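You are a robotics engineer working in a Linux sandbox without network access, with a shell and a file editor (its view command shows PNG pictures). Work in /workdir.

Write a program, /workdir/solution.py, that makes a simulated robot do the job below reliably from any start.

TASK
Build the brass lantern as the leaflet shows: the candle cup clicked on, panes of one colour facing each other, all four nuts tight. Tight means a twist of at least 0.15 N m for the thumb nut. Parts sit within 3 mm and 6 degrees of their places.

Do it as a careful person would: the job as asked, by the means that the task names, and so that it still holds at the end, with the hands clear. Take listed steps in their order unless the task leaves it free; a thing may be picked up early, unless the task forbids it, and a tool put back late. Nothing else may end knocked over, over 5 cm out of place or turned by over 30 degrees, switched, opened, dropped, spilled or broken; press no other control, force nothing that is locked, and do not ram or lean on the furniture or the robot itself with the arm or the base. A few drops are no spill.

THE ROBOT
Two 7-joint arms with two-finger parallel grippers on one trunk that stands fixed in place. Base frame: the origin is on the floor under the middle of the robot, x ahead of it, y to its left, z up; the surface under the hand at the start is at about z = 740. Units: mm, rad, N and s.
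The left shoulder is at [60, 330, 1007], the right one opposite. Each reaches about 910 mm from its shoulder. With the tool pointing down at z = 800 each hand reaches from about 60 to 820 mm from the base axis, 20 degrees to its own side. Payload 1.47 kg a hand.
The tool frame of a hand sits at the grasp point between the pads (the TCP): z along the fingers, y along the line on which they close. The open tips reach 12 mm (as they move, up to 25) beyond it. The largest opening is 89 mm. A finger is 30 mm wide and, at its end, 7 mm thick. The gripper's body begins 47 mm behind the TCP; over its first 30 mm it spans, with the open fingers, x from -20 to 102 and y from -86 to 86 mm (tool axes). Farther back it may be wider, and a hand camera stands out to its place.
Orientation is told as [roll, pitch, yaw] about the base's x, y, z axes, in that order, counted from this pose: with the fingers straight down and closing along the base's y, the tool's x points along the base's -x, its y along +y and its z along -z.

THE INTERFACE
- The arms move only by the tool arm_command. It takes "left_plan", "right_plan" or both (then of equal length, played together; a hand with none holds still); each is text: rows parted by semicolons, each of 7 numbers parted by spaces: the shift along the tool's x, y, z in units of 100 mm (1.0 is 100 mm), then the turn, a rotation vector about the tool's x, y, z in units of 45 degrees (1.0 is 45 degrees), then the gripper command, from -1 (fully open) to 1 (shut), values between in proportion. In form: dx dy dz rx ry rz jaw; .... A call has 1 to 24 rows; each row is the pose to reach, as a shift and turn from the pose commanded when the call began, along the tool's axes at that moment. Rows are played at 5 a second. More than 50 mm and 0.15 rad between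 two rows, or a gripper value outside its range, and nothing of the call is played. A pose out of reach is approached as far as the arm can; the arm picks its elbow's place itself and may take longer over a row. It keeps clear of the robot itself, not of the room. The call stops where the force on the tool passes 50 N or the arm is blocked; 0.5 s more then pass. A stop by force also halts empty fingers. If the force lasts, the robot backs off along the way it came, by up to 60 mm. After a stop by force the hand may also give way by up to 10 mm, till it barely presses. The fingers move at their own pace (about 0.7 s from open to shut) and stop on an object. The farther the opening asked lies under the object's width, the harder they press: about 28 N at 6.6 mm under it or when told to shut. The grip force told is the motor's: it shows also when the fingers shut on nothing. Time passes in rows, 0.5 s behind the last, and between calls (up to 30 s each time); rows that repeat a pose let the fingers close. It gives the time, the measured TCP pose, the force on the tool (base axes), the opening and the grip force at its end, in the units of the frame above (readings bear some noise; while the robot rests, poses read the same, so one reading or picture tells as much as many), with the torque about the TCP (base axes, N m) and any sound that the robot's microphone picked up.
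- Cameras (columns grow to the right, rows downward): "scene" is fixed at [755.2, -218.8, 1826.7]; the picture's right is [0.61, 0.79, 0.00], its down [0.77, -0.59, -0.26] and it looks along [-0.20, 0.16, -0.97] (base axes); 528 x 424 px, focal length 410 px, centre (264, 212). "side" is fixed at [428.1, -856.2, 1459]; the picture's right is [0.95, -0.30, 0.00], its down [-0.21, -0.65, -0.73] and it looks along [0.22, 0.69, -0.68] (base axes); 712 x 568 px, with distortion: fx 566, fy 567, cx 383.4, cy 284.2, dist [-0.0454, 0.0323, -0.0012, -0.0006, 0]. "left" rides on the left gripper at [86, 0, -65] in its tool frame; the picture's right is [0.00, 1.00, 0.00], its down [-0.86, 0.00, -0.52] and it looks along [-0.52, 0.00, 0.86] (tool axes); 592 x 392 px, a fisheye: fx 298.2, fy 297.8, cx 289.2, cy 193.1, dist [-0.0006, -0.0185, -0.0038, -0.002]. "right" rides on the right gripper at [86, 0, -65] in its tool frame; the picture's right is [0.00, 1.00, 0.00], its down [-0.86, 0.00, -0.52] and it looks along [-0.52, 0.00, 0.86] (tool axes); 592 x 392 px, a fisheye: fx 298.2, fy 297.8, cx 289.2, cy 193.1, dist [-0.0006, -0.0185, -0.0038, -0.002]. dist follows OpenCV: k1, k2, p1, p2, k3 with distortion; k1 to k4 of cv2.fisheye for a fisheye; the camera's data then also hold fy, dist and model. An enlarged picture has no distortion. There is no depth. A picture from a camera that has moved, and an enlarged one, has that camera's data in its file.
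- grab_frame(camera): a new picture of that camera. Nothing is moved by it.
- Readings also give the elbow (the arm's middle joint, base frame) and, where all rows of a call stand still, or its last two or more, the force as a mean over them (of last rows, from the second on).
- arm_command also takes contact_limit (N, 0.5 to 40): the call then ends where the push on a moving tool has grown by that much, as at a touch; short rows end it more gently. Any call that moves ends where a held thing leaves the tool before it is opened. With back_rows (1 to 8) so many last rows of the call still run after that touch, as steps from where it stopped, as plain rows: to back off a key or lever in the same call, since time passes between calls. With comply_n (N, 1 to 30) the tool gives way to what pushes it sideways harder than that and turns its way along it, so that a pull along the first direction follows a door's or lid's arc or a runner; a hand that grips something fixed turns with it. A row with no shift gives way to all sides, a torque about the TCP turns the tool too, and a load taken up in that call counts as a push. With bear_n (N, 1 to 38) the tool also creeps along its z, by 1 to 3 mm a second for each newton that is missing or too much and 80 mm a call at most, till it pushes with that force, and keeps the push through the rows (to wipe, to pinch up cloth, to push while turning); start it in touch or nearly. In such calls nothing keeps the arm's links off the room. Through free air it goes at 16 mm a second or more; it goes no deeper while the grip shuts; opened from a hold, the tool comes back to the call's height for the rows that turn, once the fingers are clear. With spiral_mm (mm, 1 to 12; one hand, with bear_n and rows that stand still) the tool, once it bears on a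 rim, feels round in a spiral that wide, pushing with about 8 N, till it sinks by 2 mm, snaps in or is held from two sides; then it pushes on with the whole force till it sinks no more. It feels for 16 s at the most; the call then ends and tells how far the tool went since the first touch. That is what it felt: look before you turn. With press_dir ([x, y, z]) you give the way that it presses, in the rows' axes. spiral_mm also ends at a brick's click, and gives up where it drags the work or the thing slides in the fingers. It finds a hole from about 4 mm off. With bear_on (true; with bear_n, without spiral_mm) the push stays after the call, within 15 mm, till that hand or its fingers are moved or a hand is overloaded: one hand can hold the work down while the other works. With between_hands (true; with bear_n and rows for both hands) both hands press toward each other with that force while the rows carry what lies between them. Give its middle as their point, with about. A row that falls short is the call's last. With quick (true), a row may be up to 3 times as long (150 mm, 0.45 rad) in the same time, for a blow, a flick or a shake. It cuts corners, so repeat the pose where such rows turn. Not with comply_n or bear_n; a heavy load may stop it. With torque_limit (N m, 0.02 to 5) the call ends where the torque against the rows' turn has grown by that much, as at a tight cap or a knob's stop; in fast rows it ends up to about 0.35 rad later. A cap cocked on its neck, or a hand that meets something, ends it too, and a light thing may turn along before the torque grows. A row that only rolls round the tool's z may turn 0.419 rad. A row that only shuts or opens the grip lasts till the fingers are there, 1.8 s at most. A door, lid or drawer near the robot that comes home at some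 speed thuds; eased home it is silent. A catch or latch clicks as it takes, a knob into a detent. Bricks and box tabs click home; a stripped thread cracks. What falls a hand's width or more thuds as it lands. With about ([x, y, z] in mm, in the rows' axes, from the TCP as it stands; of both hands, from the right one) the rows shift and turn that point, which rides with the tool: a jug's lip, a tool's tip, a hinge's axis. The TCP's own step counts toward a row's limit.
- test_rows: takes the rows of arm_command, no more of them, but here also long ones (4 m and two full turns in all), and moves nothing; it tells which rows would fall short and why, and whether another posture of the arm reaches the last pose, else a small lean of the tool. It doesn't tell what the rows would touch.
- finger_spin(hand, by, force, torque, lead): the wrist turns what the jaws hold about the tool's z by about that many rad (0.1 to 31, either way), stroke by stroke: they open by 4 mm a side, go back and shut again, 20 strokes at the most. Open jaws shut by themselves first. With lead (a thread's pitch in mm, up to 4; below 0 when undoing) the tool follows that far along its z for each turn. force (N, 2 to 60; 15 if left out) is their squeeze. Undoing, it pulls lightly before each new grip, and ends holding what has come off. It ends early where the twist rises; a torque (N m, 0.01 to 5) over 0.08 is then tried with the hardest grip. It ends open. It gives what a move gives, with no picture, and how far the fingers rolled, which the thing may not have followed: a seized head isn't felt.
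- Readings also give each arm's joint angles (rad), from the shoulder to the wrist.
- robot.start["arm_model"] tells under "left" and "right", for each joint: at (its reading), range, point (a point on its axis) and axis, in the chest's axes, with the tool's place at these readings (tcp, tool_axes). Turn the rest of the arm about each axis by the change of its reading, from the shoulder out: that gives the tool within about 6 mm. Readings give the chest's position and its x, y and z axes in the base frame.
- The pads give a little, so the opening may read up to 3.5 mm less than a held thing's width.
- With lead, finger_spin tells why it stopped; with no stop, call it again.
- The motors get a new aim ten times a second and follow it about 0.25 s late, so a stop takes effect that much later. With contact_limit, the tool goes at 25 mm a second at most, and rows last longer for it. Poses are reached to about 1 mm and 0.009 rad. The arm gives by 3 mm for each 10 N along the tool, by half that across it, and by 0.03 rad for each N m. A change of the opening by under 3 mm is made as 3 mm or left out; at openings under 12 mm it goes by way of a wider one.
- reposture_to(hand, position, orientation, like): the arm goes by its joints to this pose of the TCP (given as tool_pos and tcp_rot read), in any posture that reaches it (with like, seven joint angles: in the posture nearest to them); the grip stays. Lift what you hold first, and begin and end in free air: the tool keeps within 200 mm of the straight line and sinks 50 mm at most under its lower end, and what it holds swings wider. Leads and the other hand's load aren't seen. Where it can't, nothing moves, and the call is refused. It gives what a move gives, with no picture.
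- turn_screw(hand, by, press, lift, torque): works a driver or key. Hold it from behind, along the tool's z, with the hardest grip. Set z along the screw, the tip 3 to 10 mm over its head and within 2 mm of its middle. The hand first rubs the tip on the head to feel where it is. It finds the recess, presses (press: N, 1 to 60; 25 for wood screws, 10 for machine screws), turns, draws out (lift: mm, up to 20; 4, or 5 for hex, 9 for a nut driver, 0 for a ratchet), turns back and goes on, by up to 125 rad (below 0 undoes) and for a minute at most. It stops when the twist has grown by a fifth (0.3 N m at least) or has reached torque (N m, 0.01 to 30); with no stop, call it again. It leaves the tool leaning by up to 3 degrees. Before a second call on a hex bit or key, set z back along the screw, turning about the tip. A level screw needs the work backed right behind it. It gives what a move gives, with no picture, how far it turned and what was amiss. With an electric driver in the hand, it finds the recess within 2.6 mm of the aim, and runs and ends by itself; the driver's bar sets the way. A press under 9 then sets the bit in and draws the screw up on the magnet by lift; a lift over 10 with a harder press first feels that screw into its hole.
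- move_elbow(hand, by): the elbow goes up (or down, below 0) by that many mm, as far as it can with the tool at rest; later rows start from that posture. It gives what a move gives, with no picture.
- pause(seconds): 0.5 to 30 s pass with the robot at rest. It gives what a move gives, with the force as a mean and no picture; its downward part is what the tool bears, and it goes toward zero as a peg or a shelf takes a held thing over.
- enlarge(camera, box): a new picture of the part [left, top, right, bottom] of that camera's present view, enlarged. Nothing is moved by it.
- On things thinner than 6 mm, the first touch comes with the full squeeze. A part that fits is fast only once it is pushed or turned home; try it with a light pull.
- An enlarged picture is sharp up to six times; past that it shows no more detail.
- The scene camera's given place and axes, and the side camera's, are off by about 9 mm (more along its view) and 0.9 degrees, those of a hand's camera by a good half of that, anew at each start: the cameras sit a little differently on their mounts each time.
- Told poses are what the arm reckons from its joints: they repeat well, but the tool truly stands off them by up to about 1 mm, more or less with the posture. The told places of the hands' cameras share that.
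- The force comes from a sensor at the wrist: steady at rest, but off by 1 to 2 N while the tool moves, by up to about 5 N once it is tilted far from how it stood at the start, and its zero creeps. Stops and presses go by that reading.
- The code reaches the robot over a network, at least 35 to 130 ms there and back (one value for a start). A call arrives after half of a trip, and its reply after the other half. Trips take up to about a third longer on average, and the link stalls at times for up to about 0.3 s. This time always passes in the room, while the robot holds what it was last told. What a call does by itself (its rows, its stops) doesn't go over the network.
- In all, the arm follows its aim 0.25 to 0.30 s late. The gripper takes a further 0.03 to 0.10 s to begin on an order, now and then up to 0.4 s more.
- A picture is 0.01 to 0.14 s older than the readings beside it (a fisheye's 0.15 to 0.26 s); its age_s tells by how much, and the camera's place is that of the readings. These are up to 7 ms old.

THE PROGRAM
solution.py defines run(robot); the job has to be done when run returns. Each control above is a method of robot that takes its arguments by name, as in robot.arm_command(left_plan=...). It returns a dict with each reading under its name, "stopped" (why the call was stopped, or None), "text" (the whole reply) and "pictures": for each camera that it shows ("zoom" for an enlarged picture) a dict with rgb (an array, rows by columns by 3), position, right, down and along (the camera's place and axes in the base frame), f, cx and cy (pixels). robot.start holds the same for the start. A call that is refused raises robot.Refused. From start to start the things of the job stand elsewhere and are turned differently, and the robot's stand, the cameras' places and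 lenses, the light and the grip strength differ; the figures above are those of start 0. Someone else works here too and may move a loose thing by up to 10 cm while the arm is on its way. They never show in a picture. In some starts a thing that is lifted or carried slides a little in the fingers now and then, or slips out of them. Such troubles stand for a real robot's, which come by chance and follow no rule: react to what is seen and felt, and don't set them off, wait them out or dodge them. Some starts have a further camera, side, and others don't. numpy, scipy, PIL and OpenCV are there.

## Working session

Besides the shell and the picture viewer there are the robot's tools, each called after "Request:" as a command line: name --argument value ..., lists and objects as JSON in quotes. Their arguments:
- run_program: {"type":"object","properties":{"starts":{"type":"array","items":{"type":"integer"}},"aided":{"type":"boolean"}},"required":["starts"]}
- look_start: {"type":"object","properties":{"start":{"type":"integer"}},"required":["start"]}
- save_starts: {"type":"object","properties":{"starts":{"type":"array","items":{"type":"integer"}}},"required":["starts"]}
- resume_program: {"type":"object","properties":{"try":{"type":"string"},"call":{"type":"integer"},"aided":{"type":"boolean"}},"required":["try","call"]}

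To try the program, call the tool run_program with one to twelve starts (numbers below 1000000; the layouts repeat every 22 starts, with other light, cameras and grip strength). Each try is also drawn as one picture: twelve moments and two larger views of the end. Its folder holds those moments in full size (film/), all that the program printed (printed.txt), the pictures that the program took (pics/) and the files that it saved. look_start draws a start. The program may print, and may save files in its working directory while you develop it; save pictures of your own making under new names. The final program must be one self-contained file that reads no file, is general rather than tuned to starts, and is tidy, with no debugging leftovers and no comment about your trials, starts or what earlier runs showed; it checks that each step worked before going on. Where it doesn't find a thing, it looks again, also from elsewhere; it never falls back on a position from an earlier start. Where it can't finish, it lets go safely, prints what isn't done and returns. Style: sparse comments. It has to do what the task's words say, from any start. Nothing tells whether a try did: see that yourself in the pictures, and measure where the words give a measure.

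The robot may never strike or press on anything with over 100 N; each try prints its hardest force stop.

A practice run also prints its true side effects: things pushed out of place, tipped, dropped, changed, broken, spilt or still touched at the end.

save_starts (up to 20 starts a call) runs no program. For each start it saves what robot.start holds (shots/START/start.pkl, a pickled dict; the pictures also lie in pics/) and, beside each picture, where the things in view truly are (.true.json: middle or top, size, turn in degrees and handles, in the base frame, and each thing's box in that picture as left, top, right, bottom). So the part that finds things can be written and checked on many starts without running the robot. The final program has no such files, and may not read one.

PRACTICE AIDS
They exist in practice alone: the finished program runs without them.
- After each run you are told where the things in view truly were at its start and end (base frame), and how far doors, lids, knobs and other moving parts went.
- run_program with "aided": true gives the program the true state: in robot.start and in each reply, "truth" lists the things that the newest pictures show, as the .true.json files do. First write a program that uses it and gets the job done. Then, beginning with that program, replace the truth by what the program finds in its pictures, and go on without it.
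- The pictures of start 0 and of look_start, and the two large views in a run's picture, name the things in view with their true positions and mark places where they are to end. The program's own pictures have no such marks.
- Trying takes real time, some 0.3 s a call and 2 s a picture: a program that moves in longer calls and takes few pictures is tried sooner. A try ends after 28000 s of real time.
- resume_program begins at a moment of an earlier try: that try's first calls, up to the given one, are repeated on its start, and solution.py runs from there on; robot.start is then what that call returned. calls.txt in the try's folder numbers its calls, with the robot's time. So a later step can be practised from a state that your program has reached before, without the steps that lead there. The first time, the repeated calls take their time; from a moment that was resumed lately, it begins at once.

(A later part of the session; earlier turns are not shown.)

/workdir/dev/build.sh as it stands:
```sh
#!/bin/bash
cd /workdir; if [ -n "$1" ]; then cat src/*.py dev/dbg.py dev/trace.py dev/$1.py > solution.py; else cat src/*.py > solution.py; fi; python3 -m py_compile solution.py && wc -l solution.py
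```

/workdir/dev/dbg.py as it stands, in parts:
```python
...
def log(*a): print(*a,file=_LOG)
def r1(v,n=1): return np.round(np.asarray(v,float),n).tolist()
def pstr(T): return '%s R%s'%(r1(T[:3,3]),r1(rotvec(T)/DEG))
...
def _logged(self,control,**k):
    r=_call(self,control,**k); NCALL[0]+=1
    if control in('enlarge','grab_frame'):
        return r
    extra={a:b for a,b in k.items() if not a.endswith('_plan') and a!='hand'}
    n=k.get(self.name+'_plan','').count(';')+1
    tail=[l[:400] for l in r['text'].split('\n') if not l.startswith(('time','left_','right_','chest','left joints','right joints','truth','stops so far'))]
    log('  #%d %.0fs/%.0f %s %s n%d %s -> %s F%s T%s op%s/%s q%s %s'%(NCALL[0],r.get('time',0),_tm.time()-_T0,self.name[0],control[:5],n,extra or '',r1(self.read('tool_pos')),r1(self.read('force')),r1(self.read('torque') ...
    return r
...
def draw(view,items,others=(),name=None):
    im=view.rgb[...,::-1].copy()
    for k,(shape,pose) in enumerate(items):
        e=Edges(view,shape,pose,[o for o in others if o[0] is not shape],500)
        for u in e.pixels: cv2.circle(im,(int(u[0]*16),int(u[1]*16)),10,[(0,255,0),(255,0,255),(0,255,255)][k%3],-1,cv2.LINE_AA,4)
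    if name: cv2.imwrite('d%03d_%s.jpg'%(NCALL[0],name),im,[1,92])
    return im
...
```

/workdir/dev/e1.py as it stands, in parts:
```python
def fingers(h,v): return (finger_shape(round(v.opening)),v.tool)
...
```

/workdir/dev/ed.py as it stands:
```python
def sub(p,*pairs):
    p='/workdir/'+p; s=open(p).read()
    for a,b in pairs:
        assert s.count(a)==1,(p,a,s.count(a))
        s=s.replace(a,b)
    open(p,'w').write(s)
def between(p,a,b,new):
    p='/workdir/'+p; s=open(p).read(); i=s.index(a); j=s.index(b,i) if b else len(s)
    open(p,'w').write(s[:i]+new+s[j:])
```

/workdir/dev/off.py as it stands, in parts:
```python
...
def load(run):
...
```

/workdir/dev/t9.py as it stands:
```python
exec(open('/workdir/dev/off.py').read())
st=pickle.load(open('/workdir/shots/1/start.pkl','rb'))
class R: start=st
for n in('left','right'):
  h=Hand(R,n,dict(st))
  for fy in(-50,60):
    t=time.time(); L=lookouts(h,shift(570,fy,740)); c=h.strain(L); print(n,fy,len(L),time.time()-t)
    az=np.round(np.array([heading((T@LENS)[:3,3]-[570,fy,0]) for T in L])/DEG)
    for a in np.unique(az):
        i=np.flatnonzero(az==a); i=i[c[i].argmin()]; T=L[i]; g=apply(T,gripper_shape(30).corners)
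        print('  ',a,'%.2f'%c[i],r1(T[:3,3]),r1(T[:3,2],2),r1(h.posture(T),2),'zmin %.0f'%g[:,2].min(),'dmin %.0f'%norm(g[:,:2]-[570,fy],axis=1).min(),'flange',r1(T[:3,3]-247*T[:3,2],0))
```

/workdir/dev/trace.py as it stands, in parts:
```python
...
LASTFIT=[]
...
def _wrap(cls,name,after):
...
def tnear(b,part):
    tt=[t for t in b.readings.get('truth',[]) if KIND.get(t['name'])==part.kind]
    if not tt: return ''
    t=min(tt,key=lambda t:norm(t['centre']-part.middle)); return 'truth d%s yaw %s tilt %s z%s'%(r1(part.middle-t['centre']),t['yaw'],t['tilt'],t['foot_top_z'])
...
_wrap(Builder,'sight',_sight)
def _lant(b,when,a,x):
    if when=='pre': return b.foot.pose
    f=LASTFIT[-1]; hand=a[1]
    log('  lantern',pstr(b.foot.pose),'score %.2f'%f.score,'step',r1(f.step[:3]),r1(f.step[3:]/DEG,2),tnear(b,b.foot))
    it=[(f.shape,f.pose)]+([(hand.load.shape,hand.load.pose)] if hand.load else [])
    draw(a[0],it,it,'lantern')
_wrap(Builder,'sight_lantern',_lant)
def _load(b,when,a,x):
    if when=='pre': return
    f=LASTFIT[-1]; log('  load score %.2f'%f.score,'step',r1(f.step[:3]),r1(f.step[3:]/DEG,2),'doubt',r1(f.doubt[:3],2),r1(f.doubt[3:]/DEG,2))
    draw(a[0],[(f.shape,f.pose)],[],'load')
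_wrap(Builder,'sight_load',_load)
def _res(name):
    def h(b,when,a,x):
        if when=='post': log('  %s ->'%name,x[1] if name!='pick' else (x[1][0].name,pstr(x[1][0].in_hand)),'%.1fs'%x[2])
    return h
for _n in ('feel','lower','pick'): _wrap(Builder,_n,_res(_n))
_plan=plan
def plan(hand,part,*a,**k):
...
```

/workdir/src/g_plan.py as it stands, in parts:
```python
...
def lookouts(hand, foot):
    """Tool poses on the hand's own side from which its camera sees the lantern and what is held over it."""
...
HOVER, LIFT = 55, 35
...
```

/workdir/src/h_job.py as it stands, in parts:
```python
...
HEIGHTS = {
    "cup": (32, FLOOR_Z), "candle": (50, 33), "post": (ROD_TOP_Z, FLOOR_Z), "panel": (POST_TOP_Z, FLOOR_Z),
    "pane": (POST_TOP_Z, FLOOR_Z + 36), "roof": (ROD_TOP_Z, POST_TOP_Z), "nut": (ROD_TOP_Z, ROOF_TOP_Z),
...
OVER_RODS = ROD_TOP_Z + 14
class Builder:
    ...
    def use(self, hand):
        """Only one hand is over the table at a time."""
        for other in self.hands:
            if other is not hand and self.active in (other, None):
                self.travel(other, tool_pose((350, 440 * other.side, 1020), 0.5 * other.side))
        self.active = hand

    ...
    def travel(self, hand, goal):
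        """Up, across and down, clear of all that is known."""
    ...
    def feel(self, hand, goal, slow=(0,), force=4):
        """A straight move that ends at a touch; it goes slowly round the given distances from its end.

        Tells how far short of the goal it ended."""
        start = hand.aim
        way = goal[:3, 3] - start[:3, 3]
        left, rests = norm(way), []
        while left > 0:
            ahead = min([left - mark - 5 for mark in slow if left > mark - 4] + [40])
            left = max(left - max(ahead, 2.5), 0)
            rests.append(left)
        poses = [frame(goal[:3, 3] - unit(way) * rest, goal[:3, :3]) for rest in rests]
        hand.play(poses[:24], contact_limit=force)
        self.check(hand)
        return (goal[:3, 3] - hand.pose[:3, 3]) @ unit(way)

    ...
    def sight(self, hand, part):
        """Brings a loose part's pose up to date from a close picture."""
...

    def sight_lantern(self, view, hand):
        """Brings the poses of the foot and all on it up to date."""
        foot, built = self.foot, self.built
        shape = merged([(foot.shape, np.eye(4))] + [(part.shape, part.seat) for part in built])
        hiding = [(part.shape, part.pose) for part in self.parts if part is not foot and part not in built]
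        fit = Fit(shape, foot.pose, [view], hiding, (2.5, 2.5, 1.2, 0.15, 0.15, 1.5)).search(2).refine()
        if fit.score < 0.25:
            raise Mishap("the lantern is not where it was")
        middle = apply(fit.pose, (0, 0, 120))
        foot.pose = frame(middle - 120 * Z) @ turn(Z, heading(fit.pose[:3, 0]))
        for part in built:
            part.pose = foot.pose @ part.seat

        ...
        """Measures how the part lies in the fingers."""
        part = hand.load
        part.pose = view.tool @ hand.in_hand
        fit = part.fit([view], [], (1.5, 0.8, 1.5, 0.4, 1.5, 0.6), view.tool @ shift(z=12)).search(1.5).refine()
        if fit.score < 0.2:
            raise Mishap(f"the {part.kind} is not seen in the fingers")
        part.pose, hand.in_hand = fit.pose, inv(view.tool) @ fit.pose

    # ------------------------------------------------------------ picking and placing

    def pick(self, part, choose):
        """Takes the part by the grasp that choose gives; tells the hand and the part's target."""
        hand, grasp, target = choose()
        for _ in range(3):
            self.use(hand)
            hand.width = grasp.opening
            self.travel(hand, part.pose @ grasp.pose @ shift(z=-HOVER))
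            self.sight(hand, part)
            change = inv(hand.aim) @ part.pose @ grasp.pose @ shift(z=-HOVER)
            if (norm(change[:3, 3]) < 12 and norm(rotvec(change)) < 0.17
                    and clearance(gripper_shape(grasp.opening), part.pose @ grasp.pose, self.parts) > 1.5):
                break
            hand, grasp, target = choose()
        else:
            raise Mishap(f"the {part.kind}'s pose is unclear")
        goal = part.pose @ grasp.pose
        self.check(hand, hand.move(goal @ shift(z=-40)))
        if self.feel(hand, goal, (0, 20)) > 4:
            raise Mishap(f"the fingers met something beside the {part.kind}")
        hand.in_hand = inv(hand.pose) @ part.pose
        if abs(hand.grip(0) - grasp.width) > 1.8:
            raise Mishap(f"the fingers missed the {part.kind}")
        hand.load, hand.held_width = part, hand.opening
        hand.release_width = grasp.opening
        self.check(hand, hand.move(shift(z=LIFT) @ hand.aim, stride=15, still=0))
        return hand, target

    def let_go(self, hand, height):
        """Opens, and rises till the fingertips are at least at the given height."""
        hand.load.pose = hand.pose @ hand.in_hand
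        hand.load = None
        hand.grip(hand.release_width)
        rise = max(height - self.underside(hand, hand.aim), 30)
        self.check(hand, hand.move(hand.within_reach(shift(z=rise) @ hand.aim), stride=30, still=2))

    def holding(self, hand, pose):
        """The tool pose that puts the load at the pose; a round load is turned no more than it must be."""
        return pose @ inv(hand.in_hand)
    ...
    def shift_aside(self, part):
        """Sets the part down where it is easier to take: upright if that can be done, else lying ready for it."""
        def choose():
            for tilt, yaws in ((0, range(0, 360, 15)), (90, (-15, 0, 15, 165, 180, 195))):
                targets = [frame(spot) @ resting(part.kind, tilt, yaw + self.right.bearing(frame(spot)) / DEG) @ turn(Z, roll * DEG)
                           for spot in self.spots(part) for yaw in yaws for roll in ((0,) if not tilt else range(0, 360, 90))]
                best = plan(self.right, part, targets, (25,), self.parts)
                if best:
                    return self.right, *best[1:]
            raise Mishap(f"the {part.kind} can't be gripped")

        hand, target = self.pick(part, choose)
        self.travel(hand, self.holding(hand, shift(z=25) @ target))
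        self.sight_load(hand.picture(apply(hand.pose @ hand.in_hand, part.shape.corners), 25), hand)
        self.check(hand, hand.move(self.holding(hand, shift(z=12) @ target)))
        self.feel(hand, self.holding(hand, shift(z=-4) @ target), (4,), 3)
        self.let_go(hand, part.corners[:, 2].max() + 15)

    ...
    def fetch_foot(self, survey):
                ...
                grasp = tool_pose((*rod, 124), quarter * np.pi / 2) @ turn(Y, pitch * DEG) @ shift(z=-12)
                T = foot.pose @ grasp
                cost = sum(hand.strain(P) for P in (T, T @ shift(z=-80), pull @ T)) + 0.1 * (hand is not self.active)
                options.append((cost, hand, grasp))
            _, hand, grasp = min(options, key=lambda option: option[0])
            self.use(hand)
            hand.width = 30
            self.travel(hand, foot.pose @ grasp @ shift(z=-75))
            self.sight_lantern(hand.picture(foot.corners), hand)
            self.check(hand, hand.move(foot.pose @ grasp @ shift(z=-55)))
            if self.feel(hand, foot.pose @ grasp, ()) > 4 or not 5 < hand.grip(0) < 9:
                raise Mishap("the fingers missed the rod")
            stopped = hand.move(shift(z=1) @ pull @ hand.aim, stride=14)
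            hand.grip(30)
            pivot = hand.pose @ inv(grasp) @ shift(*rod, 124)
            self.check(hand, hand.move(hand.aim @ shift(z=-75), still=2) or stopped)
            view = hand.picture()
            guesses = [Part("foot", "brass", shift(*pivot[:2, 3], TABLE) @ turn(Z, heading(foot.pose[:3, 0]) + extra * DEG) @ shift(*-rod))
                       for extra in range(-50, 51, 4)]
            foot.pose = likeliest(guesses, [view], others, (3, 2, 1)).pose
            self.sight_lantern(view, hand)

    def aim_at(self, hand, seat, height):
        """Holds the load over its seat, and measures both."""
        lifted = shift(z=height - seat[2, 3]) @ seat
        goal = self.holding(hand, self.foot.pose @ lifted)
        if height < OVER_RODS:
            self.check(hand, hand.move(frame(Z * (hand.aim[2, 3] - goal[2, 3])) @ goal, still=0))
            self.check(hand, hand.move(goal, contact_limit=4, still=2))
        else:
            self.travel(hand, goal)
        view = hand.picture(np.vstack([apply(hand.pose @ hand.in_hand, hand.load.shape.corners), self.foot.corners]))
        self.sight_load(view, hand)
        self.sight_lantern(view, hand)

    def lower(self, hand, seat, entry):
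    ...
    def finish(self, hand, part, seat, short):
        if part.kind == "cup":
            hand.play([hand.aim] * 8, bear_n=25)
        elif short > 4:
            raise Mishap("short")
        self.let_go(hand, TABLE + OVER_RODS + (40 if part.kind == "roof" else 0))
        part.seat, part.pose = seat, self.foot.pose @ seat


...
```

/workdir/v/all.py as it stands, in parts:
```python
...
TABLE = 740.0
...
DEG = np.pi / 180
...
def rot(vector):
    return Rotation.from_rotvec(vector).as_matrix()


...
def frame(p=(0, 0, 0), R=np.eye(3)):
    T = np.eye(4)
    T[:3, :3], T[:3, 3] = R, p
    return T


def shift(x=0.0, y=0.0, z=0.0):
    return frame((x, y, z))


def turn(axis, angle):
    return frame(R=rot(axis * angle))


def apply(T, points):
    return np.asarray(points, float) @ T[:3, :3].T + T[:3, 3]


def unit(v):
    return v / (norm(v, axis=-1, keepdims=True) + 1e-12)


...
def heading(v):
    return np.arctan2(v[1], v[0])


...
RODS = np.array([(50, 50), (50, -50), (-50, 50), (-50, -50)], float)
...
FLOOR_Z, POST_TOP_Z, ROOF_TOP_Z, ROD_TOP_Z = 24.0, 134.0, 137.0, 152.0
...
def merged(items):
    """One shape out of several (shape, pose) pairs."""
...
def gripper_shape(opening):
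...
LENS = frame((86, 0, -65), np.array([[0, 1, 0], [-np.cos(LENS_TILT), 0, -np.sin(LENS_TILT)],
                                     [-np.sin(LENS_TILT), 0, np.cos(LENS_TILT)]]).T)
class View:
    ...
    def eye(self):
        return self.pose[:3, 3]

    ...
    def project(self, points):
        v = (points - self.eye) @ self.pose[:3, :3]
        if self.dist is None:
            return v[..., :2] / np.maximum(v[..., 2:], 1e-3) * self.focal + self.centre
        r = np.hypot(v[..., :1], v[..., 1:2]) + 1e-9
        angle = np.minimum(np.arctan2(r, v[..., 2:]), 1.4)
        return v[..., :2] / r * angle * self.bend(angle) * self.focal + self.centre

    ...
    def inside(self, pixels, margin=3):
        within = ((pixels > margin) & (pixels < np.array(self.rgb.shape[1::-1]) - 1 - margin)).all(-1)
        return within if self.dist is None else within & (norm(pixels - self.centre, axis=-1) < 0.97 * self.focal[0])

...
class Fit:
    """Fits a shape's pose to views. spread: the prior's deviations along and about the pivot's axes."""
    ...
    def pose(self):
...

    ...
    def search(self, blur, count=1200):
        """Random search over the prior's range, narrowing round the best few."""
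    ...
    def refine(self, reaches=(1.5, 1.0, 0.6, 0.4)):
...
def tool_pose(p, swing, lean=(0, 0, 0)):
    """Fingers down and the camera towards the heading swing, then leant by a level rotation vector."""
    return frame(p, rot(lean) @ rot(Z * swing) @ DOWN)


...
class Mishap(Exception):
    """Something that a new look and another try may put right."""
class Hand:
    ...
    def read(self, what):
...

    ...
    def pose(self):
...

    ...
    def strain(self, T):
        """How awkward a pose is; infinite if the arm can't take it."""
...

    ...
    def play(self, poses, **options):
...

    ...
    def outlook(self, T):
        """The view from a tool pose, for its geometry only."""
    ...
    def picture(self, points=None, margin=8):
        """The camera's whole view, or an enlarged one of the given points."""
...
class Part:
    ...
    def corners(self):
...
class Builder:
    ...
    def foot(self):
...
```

```bash
cd /workdir; python3 - <<'E'
exec(open('dev/ed.py').read())
between('src/g_plan.py','def lookouts','HOVER, LIFT','''def lookouts(hand, foot):
    """Tool poses on the hand's own side from which its camera sees the lantern and what is held over it."""
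    scene = apply(foot, [(x, y, z) for x, y in 1.3 * RODS for z in (0, 230)])
    found = []
    for around, roll, aside, up in product(range(70, 131, 10), range(-90, 91, 15), (-25, 0, 25), (0, 12)):
        back = rot(Z * hand.side * around * DEG) @ rot(-Y * 36 * DEG)
        camera = frame(foot[:3, 3] + 130 * Z + 420 * back[:, 0], back @ np.array([Y, -Z, -X]).T)
        T = camera @ turn(Z, roll * DEG) @ turn(Y, aside * DEG) @ turn(X, -up * DEG) @ inv(LENS)
        view = hand.outlook(T)
        pixels = view.project(scene)
        if view.inside(pixels, 5).all() and pixels[:, 1].max() < 280:
            found.append(T)
    return np.array(found)


''')
E
python3 dev/t9.py
```

```text
left -50 403 0.07487177848815918
   70.0 0.36 [615.1, 248.9, 1038.4] [0.15, -0.54, -0.83] [144.36, 1.17, -0.56] zmin 1004 dmin 270 flange [577.0, 383.0, 1242.0]
   80.0 0.36 [562.5, 252.2, 1038.4] [0.24, -0.51, -0.83] [211.24, 1.01, -0.43] zmin 1004 dmin 270 flange [502.0, 378.0, 1242.0]
   90.0 0.36 [510.2, 246.3, 1038.4] [0.33, -0.46, -0.83] [276.25, 0.88, -0.23] zmin 1004 dmin 270 flange [429.0, 359.0, 1242.0]
   100.0 0.36 [459.6, 231.4, 1038.4] [0.4, -0.39, -0.83] [336.48, 0.76, 0.1] zmin 1004 dmin 270 flange [360.0, 329.0, 1242.0]
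   110.0 0.37 [412.4, 208.0, 1038.4] [0.47, -0.32, -0.83] [384.59, 0.68, 0.59] zmin 1004 dmin 270 flange [297.0, 286.0, 1242.0]
   120.0 0.38 [370.0, 176.7, 1038.4] [0.51, -0.23, -0.83] [408.41, 0.69, 1.09] zmin 1004 dmin 270 flange [243.0, 234.0, 1242.0]
   130.0 0.41 [333.7, 138.5, 1038.4] [0.55, -0.14, -0.83] [403.42, 0.83, 1.62] zmin 1004 dmin 270 flange [199.0, 173.0, 1242.0]
left 60 403 0.07303833961486816
   70.0 0.37 [615.1, 358.9, 1038.4] [0.15, -0.54, -0.83] [122.17, 1.32, -0.71] zmin 1004 dmin 270 flange [577.0, 493.0, 1242.0]
   80.0 0.37 [562.5, 362.2, 1038.4] [0.24, -0.51, -0.83] [187.21, 1.18, -0.62] zmin 1004 dmin 270 flange [502.0, 488.0, 1242.0]
   90.0 0.36 [510.2, 356.3, 1038.4] [0.33, -0.46, -0.83] [252.35, 1.06, -0.49] zmin 1004 dmin 270 flange [429.0, 469.0, 1242.0]
   100.0 0.36 [459.6, 341.4, 1038.4] [0.4, -0.39, -0.83] [315.8, 0.97, -0.27] zmin 1004 dmin 270 flange [360.0, 439.0, 1242.0]
   110.0 0.36 [412.4, 318.0, 1038.4] [0.47, -0.32, -0.83] [374.36, 0.89, 0.08] zmin 1004 dmin 270 flange [297.0, 396.0, 1242.0]
   120.0 0.37 [370.0, 286.7, 1038.4] [0.51, -0.23, -0.83] [419.63, 0.87, 0.62] zmin 1004 dmin 270 flange [243.0, 344.0, 1242.0]
   130.0 0.38 [333.7, 248.5, 1038.4] [0.55, -0.14, -0.83] [438.86, 0.9, 1.07] zmin 1004 dmin 270 flange [199.0, 283.0, 1242.0]
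right -50 403 0.07001209259033203
   -130.0 0.38 [333.7, -238.5, 1038.4] [0.55, 0.14, -0.83] [437.37, 0.9, -1.1] zmin 1004 dmin 270 flange [199.0, -273.0, 1242.0]
   -120.0 0.37 [370.0, -276.7, 1038.4] [0.51, 0.23, -0.83] [420.34, 0.85, -0.67] zmin 1004 dmin 270 flange [243.0, -334.0, 1242.0]
   -110.0 0.36 [412.4, -308.0, 1038.4] [0.47, 0.32, -0.83] [376.81, 0.87, -0.13] zmin 1004 dmin 270 flange [297.0, -386.0, 1242.0]
   -100.0 0.36 [459.6, -331.4, 1038.4] [0.4, 0.39, -0.83] [318.79, 0.95, 0.24] zmin 1004 dmin 270 flange [360.0, -429.0, 1242.0]
   -90.0 0.36 [510.2, -346.3, 1038.4] [0.33, 0.46, -0.83] [255.46, 1.05, 0.46] zmin 1004 dmin 270 flange [429.0, -459.0, 1242.0]
   -80.0 0.37 [562.5, -352.2, 1038.4] [0.24, 0.51, -0.83] [190.21, 1.17, 0.61] zmin 1004 dmin 270 flange [502.0, -478.0, 1242.0]
   -70.0 0.37 [615.1, -348.9, 1038.4] [0.15, 0.54, -0.83] [124.93, 1.31, 0.7] zmin 1004 dmin 270 flange [577.0, -483.0, 1242.0]
right 60 403 0.07119131088256836
   -130.0 0.41 [333.7, -128.5, 1038.4] [0.55, 0.14, -0.83] [398.33, 0.82, -1.67] zmin 1004 dmin 270 flange [199.0, -163.0, 1242.0]
   -120.0 0.38 [370.0, -166.7, 1038.4] [0.51, 0.23, -0.83] [405.51, 0.68, -1.12] zmin 1004 dmin 270 flange [243.0, -224.0, 1242.0]
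   -110.0 0.37 [412.4, -198.0, 1038.4] [0.47, 0.32, -0.83] [383.57, 0.66, -0.63] zmin 1004 dmin 270 flange [297.0, -276.0, 1242.0]
   -100.0 0.36 [459.6, -221.4, 1038.4] [0.4, 0.39, -0.83] [336.83, 0.74, -0.14] zmin 1004 dmin 270 flange [360.0, -319.0, 1242.0]
   -90.0 0.36 [510.2, -236.3, 1038.4] [0.33, 0.46, -0.83] [277.13, 0.86, 0.2] zmin 1004 dmin 270 flange [429.0, -349.0, 1242.0]
   -80.0 0.36 [562.5, -242.2, 1038.4] [0.24, 0.51, -0.83] [212.29, 1.0, 0.41] zmin 1004 dmin 270 flange [502.0, -368.0, 1242.0]
   -70.0 0.36 [615.1, -238.9, 1038.4] [0.15, 0.54, -0.83] [145.37, 1.16, 0.54] zmin 1004 dmin 270 flange [577.0, -373.0, 1242.0]
```

```bash
cd /workdir; python3 - <<'E'
exec(open('dev/ed.py').read())
sub('src/g_plan.py',("product(range(70, 131, 10)","product(range(70, 121, 10)"))
sub('src/h_job.py',
('"cup": (32, FLOOR_Z), "candle": (50, 33)','"cup": (33, FLOOR_Z), "candle": (51, 36)'),
('''        hand.in_hand = inv(hand.pose) @ part.pose
''','''        hand.in_hand = inv(grasp.pose)
'''),
('''        self.sight_load(hand.picture(apply(hand.pose @ hand.in_hand, part.shape.corners), 25), hand)
''','''        self.sight_load([hand.picture(apply(hand.pose @ hand.in_hand, part.shape.corners), 25)], hand)
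'''))
between('src/h_job.py','    def sight_lantern','    # ------------------------------------------------------------ picking','''    def lantern_in(self, view, hiding=()):
        """The foot's pose as the view shows it, with all that is on it."""
        foot, built = self.foot, self.built
        shape = merged([(foot.shape, np.eye(4))] + [(part.shape, part.seat) for part in built])
        hiding = [*hiding, *((part.shape, part.pose) for part in self.parts if part is not foot and part not in built)]
        fit = Fit(shape, foot.pose, [view], hiding, (2.5, 2.5, 1.2, 0.15, 0.15, 1.5)).search(2).refine()
        if fit.score < 0.25:
            raise Mishap("the lantern is not where it was")
        return frame(apply(fit.pose, 120 * Z) - 120 * Z) @ turn(Z, heading(fit.pose[:3, 0]))

    def sight_lantern(self, view):
        self.foot.pose = self.lantern_in(view)
        for part in self.built:
            part.pose = self.foot.pose @ part.seat

    def sight_load(self, views, hand):
        """Measures how the part lies in the fingers."""
        part, tool = hand.load, views[0].tool
        part.pose = tool @ hand.in_hand
        fit = part.fit(views, self.built, (1.5, 0.15, 3, 0.3, 1.5, 0.4), tool @ shift(z=12)).search(1.5).refine()
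        if fit.score < 0.2:
            raise Mishap(f"the {part.kind} is not seen in the fingers")
        part.pose, hand.in_hand = fit.pose, inv(tool) @ fit.pose

    def second_view(self, hand, points):
        """The other hand's view of the load over the lantern, from across the first hand's line of sight."""
        other = self.right if hand is self.left else self.left
        poses = lookouts(other, self.foot.pose)
        sights = unit((poses[:, :3, 3] - self.foot.middle) * [1, 1, 0])
        along = abs(unit(((poses @ LENS)[:, :3, 3] - self.foot.middle) * [1, 1, 0]) @ hand.aim[:3, 0])
        away = norm(poses[:, :3, 3] - other.aim[:3, 3], axis=1)
        best = (other.strain(poses) + 2 * np.maximum(along - 0.75, 0) + np.minimum(away, 30) / 200).argmin()
        if away[best] > 20:
            self.travel(other, poses[best])
        view = other.picture(points)
        view.fingers.append((gripper_shape(round(hand.opening)), hand.pose))
        view.pose = self.foot.pose @ inv(self.lantern_in(view)) @ view.pose
        return view

''')
sub('src/h_job.py',
("        sights = unit((poses[:, :3, 3] - self.foot.middle) * [1, 1, 0])\n",""),
("self.sight_lantern(hand.picture(foot.corners), hand)","self.sight_lantern(hand.picture(foot.corners))"),
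("            self.sight_lantern(view, hand)\n\n    def aim_at","            self.sight_lantern(view)\n\n    def aim_at"),
('''        view = hand.picture(np.vstack([apply(hand.pose @ hand.in_hand, hand.load.shape.corners), self.foot.corners]))
        self.sight_load(view, hand)
        self.sight_lantern(view, hand)
''','''        hand.load.pose = hand.pose @ hand.in_hand
        points = np.vstack([hand.load.corners, self.foot.corners[self.foot.corners[:, 2] < TABLE + height]])
        views = [hand.picture(points, 12)]
        self.sight_lantern(views[0])
        if height == OVER_RODS:
            views.append(self.second_view(hand, points))
        self.sight_load(views, hand)
'''),
('''            hand.play([hand.aim] * 8, bear_n=25)
''','''            hand.play([shift(z=-2 * k) @ hand.aim for k in range(1, 16)], contact_limit=30)
'''),
('''        for other in self.hands:
            if other is not hand and self.active in (other, None):
                self.travel(other, tool_pose((350, 440 * other.side, 1020), 0.5 * other.side))
''','''        for other in self.hands:
            if other is not hand and self.active in (other, None):
                self.travel(other, tool_pose((350, 440 * other.side, 1020), 0.5 * other.side))
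'''+''),
('''        hand.play(poses[:24], contact_limit=force)
''','''        hand.play(poses[:24], contact_limit=force)
'''+''))
between('dev/trace.py','def _lant','def _res','''def _lant(b,when,a,x):
    if when=='pre': return b.foot.pose
    f=LASTFIT[-1]; loads=[(h.load.shape,h.load.pose) for h in b.hands if h.load]
    log('  lantern',pstr(f.pose),'score %.2f'%f.score,'step',r1(f.step[:3]),r1(f.step[3:]/DEG,2),tnear(b,b.foot))
    it=[(f.shape,f.pose)]
    draw(a[0],it,it+loads,'lantern')
_wrap(Builder,'lantern_in',_lant)
def _load(b,when,a,x):
    views,hand=a
    if when=='pre': return hand.in_hand
    f=LASTFIT[-1]; log('  load score %.2f'%f.score,'step',r1(f.step[:3],2),r1(f.step[3:]/DEG,2),'doubt',r1(f.doubt[:3],2),r1(f.doubt[3:]/DEG,2))
    for k,v in enumerate(views): draw(v,[(f.shape,f.pose)],[],'load%d'%k)
    if len(views)>1 and when=='post':
        for v in views:
            g=Fit(f.shape,f.first,[v],f.others,f.spread/[1,1,1,DEG,DEG,DEG],f.pivot).search(1.5).refine()
            log('     alone %.2f'%g.score,'bottom diff',r1((g.pose[:3,3]-f.pose[:3,3])@views[0].tool[:3,:3],2),'ry %.2f'%((g.step[4]-f.step[4])/DEG))
_wrap(Builder,'sight_load',_load)
''')
sub('dev/dbg.py',("tail=[l[:400] for","tail=[l[:16] if 'as was asked' in l else l[:400] for"))
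E
dev/build.sh e3
```

```text
1465 solution.py
```

Request:
run_program --starts '[1,0,6,3]' --aided true

```text
start 1: the program ran to its end; ended at 176 s after 80 calls; force stops 0; side effects: lamp post3 is still touched; picture: runs/008_start1/film.png
truly, at the start (base frame, mm): lantern foot middle [692.0, -4.0, 816.0], turned 44.0 degrees; short candle middle [605.0, -163.0, 779.0], turned 134.0 degrees; corner post middle [720.0, -243.0, 804.0], turned -90.0 degrees; pierced panel middle [544.0, 196.0, 767.0], turned -93.0 degrees; orange pane middle [547.0, 316.0, 785.0], turned -93.0 degrees; corner post middle [720.0, -177.0, 804.0], turned -90.0 degrees; pierced panel middle [609.0, 193.0, 767.0], turned -93.0 degrees; blue pane middle [616.0, 313.0, 785.0], turned -93.0 degrees; corner post middle [650.0, -177.0, 804.0], turned -90.0 degrees; pierced panel middle [675.0, 190.0, 767.0], turned -93.0 degrees; orange pane middle [679.0, 310.0, 785.0], turned -93.0 degrees; corner post middle [650.0, -243.0, 804.0], turned -90.0 degrees; pierced panel middle [741.0, 187.0, 767.0], turned -93.0 degrees; blue pane middle [745.0, 307.0, 785.0], turned -93.0 degrees; domed roof middle [682.0, -357.0, 786.0], turned -113.0 degrees; candle cup middle [544.0, -155.0, 762.0], turned 163.0 degrees
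truly, at the end (base frame, mm): lantern foot middle [568.0, -1.0, 816.0], turned 44.0 degrees; short candle middle [567.0, -1.0, 806.0], turned 162.0 degrees; corner post middle [720.0, -243.0, 804.0], turned -90.0 degrees; pierced panel middle [544.0, 196.0, 767.0], turned -93.0 degrees; orange pane middle [547.0, 316.0, 785.0], turned -93.0 degrees; corner post middle [720.0, -177.0, 804.0], turned -90.0 degrees; pierced panel middle [609.0, 193.0, 767.0], turned -93.0 degrees; blue pane middle [616.0, 313.0, 785.0], turned -93.0 degrees; corner post middle [650.0, -177.0, 804.0], turned -90.0 degrees; pierced panel middle [675.0, 190.0, 767.0], turned -93.0 degrees; orange pane middle [679.0, 310.0, 785.0], turned -93.0 degrees; corner post middle [570.0, 70.0, 910.0], turned -46.0 degrees; pierced panel middle [741.0, 187.0, 767.0], turned -93.0 degrees; blue pane middle [745.0, 307.0, 785.0], turned -93.0 degrees; domed roof middle [682.0, -357.0, 786.0], turned -113.0 degrees; candle cup middle [568.0, -1.0, 778.0], turned 176.0 degrees
Mishap('short')

start 0: the program ran to its end; ended at 160 s after 67 calls; force stops 0; side effects: lamp candle is still touched; picture: runs/008_start0/film.png
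truly, at the start (base frame, mm): lantern foot middle [699.0, -69.0, 816.0], turned 142.0 degrees; short candle middle [612.0, -229.0, 779.0], turned 161.0 degrees; corner post middle [720.0, -293.0, 804.0], turned -90.0 degrees; pierced panel middle [552.0, 132.0, 767.0], turned -84.0 degrees; orange pane middle [537.0, 251.0, 785.0], turned -84.0 degrees; corner post middle [720.0, -227.0, 804.0], turned -90.0 degrees; pierced panel middle [617.0, 139.0, 767.0], turned -84.0 degrees; blue pane middle [606.0, 259.0, 785.0], turned -84.0 degrees; corner post middle [650.0, -227.0, 804.0], turned -90.0 degrees; pierced panel middle [683.0, 146.0, 767.0], turned -84.0 degrees; orange pane middle [668.0, 265.0, 785.0], turned -84.0 degrees; corner post middle [650.0, -293.0, 804.0], turned -90.0 degrees; pierced panel middle [748.0, 154.0, 767.0], turned -84.0 degrees; blue pane middle [733.0, 273.0, 785.0], turned -84.0 degrees; domed roof middle [588.0, -437.0, 786.0], turned 176.0 degrees; candle cup middle [531.0, -258.0, 762.0], turned -16.0 degrees
truly, at the end (base frame, mm): lantern foot middle [568.0, -36.0, 816.0], turned 139.0 degrees; short candle middle [567.0, -37.0, 821.0], turned -150.0 degrees; corner post middle [720.0, -293.0, 804.0], turned -90.0 degrees; pierced panel middle [552.0, 132.0, 767.0], turned -84.0 degrees; orange pane middle [537.0, 251.0, 785.0], turned -84.0 degrees; corner post middle [720.0, -227.0, 804.0], turned -90.0 degrees; pierced panel middle [617.0, 139.0, 767.0], turned -84.0 degrees; blue pane middle [606.0, 259.0, 785.0], turned -84.0 degrees; corner post middle [650.0, -227.0, 804.0], turned -90.0 degrees; pierced panel middle [683.0, 146.0, 767.0], turned -84.0 degrees; orange pane middle [668.0, 265.0, 785.0], turned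 -84.0 degrees; corner post middle [650.0, -293.0, 804.0], turned -90.0 degrees; pierced panel middle [748.0, 154.0, 767.0], turned -84.0 degrees; blue pane middle [733.0, 273.0, 785.0], turned -84.0 degrees; domed roof middle [588.0, -437.0, 786.0], turned 176.0 degrees; candle cup middle [568.0, -36.0, 778.0], turned 3.0 degrees
Mishap('short')

start 6: the program ran to its end; ended at 233 s after 107 calls; force stops 0; side effects: lamp post0 is still touched; picture: runs/008_start6/film.png
truly, at the start (base frame, mm): lantern foot middle [666.0, 116.0, 816.0], turned -161.0 degrees; short candle middle [601.0, -139.0, 779.0], turned 112.0 degrees; corner post middle [712.0, -139.0, 804.0], turned -87.0 degrees; pierced panel middle [537.0, 301.0, 767.0], turned -93.0 degrees; orange pane middle [542.0, 421.0, 785.0], turned -93.0 degrees; corner post middle [708.0, -73.0, 804.0], turned -87.0 degrees; pierced panel middle [603.0, 298.0, 767.0], turned -93.0 degrees; blue pane middle [611.0, 418.0, 785.0], turned -93.0 degrees; corner post middle [638.0, -77.0, 804.0], turned -87.0 degrees; pierced panel middle [669.0, 295.0, 767.0], turned -93.0 degrees; orange pane middle [673.0, 414.0, 785.0], turned -93.0 degrees; corner post middle [642.0, -143.0, 804.0], turned -87.0 degrees; pierced panel middle [735.0, 291.0, 767.0], turned -93.0 degrees; blue pane middle [739.0, 411.0, 785.0], turned -93.0 degrees; domed roof middle [700.0, -350.0, 786.0], turned 170.0 degrees; candle cup middle [573.0, -67.0, 762.0], turned 157.0 degrees
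truly, at the end (base frame, mm): lantern foot middle [576.0, 58.0, 816.0], turned 177.0 degrees; short candle middle [575.0, 58.0, 806.0], turned 139.0 degrees; corner post middle [528.0, 111.0, 863.0], turned -2.0 degrees; pierced panel middle [537.0, 301.0, 767.0], turned -93.0 degrees; orange pane middle [542.0, 421.0, 785.0], turned -93.0 degrees; corner post middle [708.0, -73.0, 804.0], turned -87.0 degrees; pierced panel middle [603.0, 298.0, 767.0], turned -93.0 degrees; blue pane middle [611.0, 418.0, 785.0], turned -93.0 degrees; corner post middle [623.0, 6.0, 819.0], turned -93.0 degrees; pierced panel middle [669.0, 295.0, 767.0], turned -93.0 degrees; orange pane middle [673.0, 414.0, 785.0], turned -93.0 degrees; corner post middle [628.0, 106.0, 819.0], turned -93.0 degrees; pierced panel middle [735.0, 291.0, 767.0], turned -93.0 degrees; blue pane middle [739.0, 411.0, 785.0], turned -93.0 degrees; domed roof middle [700.0, -350.0, 786.0], turned 170.0 degrees; candle cup middle [576.0, 58.0, 778.0], turned 140.0 degrees
Mishap('short')

start 3: the program ran to its end; ended at 208 s after 93 calls; force stops 0; side effects: lamp nut0 on the floor; lamp post2 is still touched; picture: runs/008_start3/film.png
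truly, at the start (base frame, mm): lantern foot middle [727.0, 60.0, 816.0], turned -148.0 degrees; short candle middle [566.0, -150.0, 779.0], turned -119.0 degrees; corner post middle [720.0, -193.0, 804.0], turned -90.0 degrees; pierced panel middle [539.0, 254.0, 767.0], turned -94.0 degrees; orange pane middle [545.0, 374.0, 785.0], turned -94.0 degrees; corner post middle [720.0, -127.0, 804.0], turned -90.0 degrees; pierced panel middle [605.0, 250.0, 767.0], turned -94.0 degrees; blue pane middle [615.0, 369.0, 785.0], turned -94.0 degrees; corner post middle [650.0, -127.0, 804.0], turned -90.0 degrees; pierced panel middle [671.0, 246.0, 767.0], turned -94.0 degrees; orange pane middle [677.0, 365.0, 785.0], turned -94.0 degrees; corner post middle [650.0, -193.0, 804.0], turned -90.0 degrees; pierced panel middle [737.0, 241.0, 767.0], turned -94.0 degrees; blue pane middle [743.0, 361.0, 785.0], turned -94.0 degrees; domed roof middle [667.0, -316.0, 786.0], turned 167.0 degrees; candle cup middle [588.0, -101.0, 762.0], turned -10.0 degrees
truly, at the end (base frame, mm): lantern foot middle [569.0, 18.0, 816.0], turned -140.0 degrees; short candle middle [569.0, 17.0, 806.0], turned -94.0 degrees; corner post middle [720.0, -193.0, 804.0], turned -90.0 degrees; pierced panel middle [539.0, 254.0, 767.0], turned -94.0 degrees; orange pane middle [545.0, 374.0, 785.0], turned -94.0 degrees; corner post middle [720.0, -127.0, 804.0], turned -90.0 degrees; pierced panel middle [605.0, 250.0, 767.0], turned -94.0 degrees; blue pane middle [615.0, 369.0, 785.0], turned -94.0 degrees; corner post middle [640.0, 12.0, 944.0], turned -50.0 degrees; pierced panel middle [671.0, 246.0, 767.0], turned -94.0 degrees; orange pane middle [677.0, 365.0, 785.0], turned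 -94.0 degrees; corner post middle [575.0, 88.0, 819.0], turned -50.0 degrees; pierced panel middle [737.0, 241.0, 767.0], turned -94.0 degrees; blue pane middle [743.0, 361.0, 785.0], turned -94.0 degrees; domed roof middle [667.0, -316.0, 786.0], turned 167.0 degrees; candle cup middle [569.0, 18.0, 778.0], turned 30.0 degrees
Mishap('short')
```

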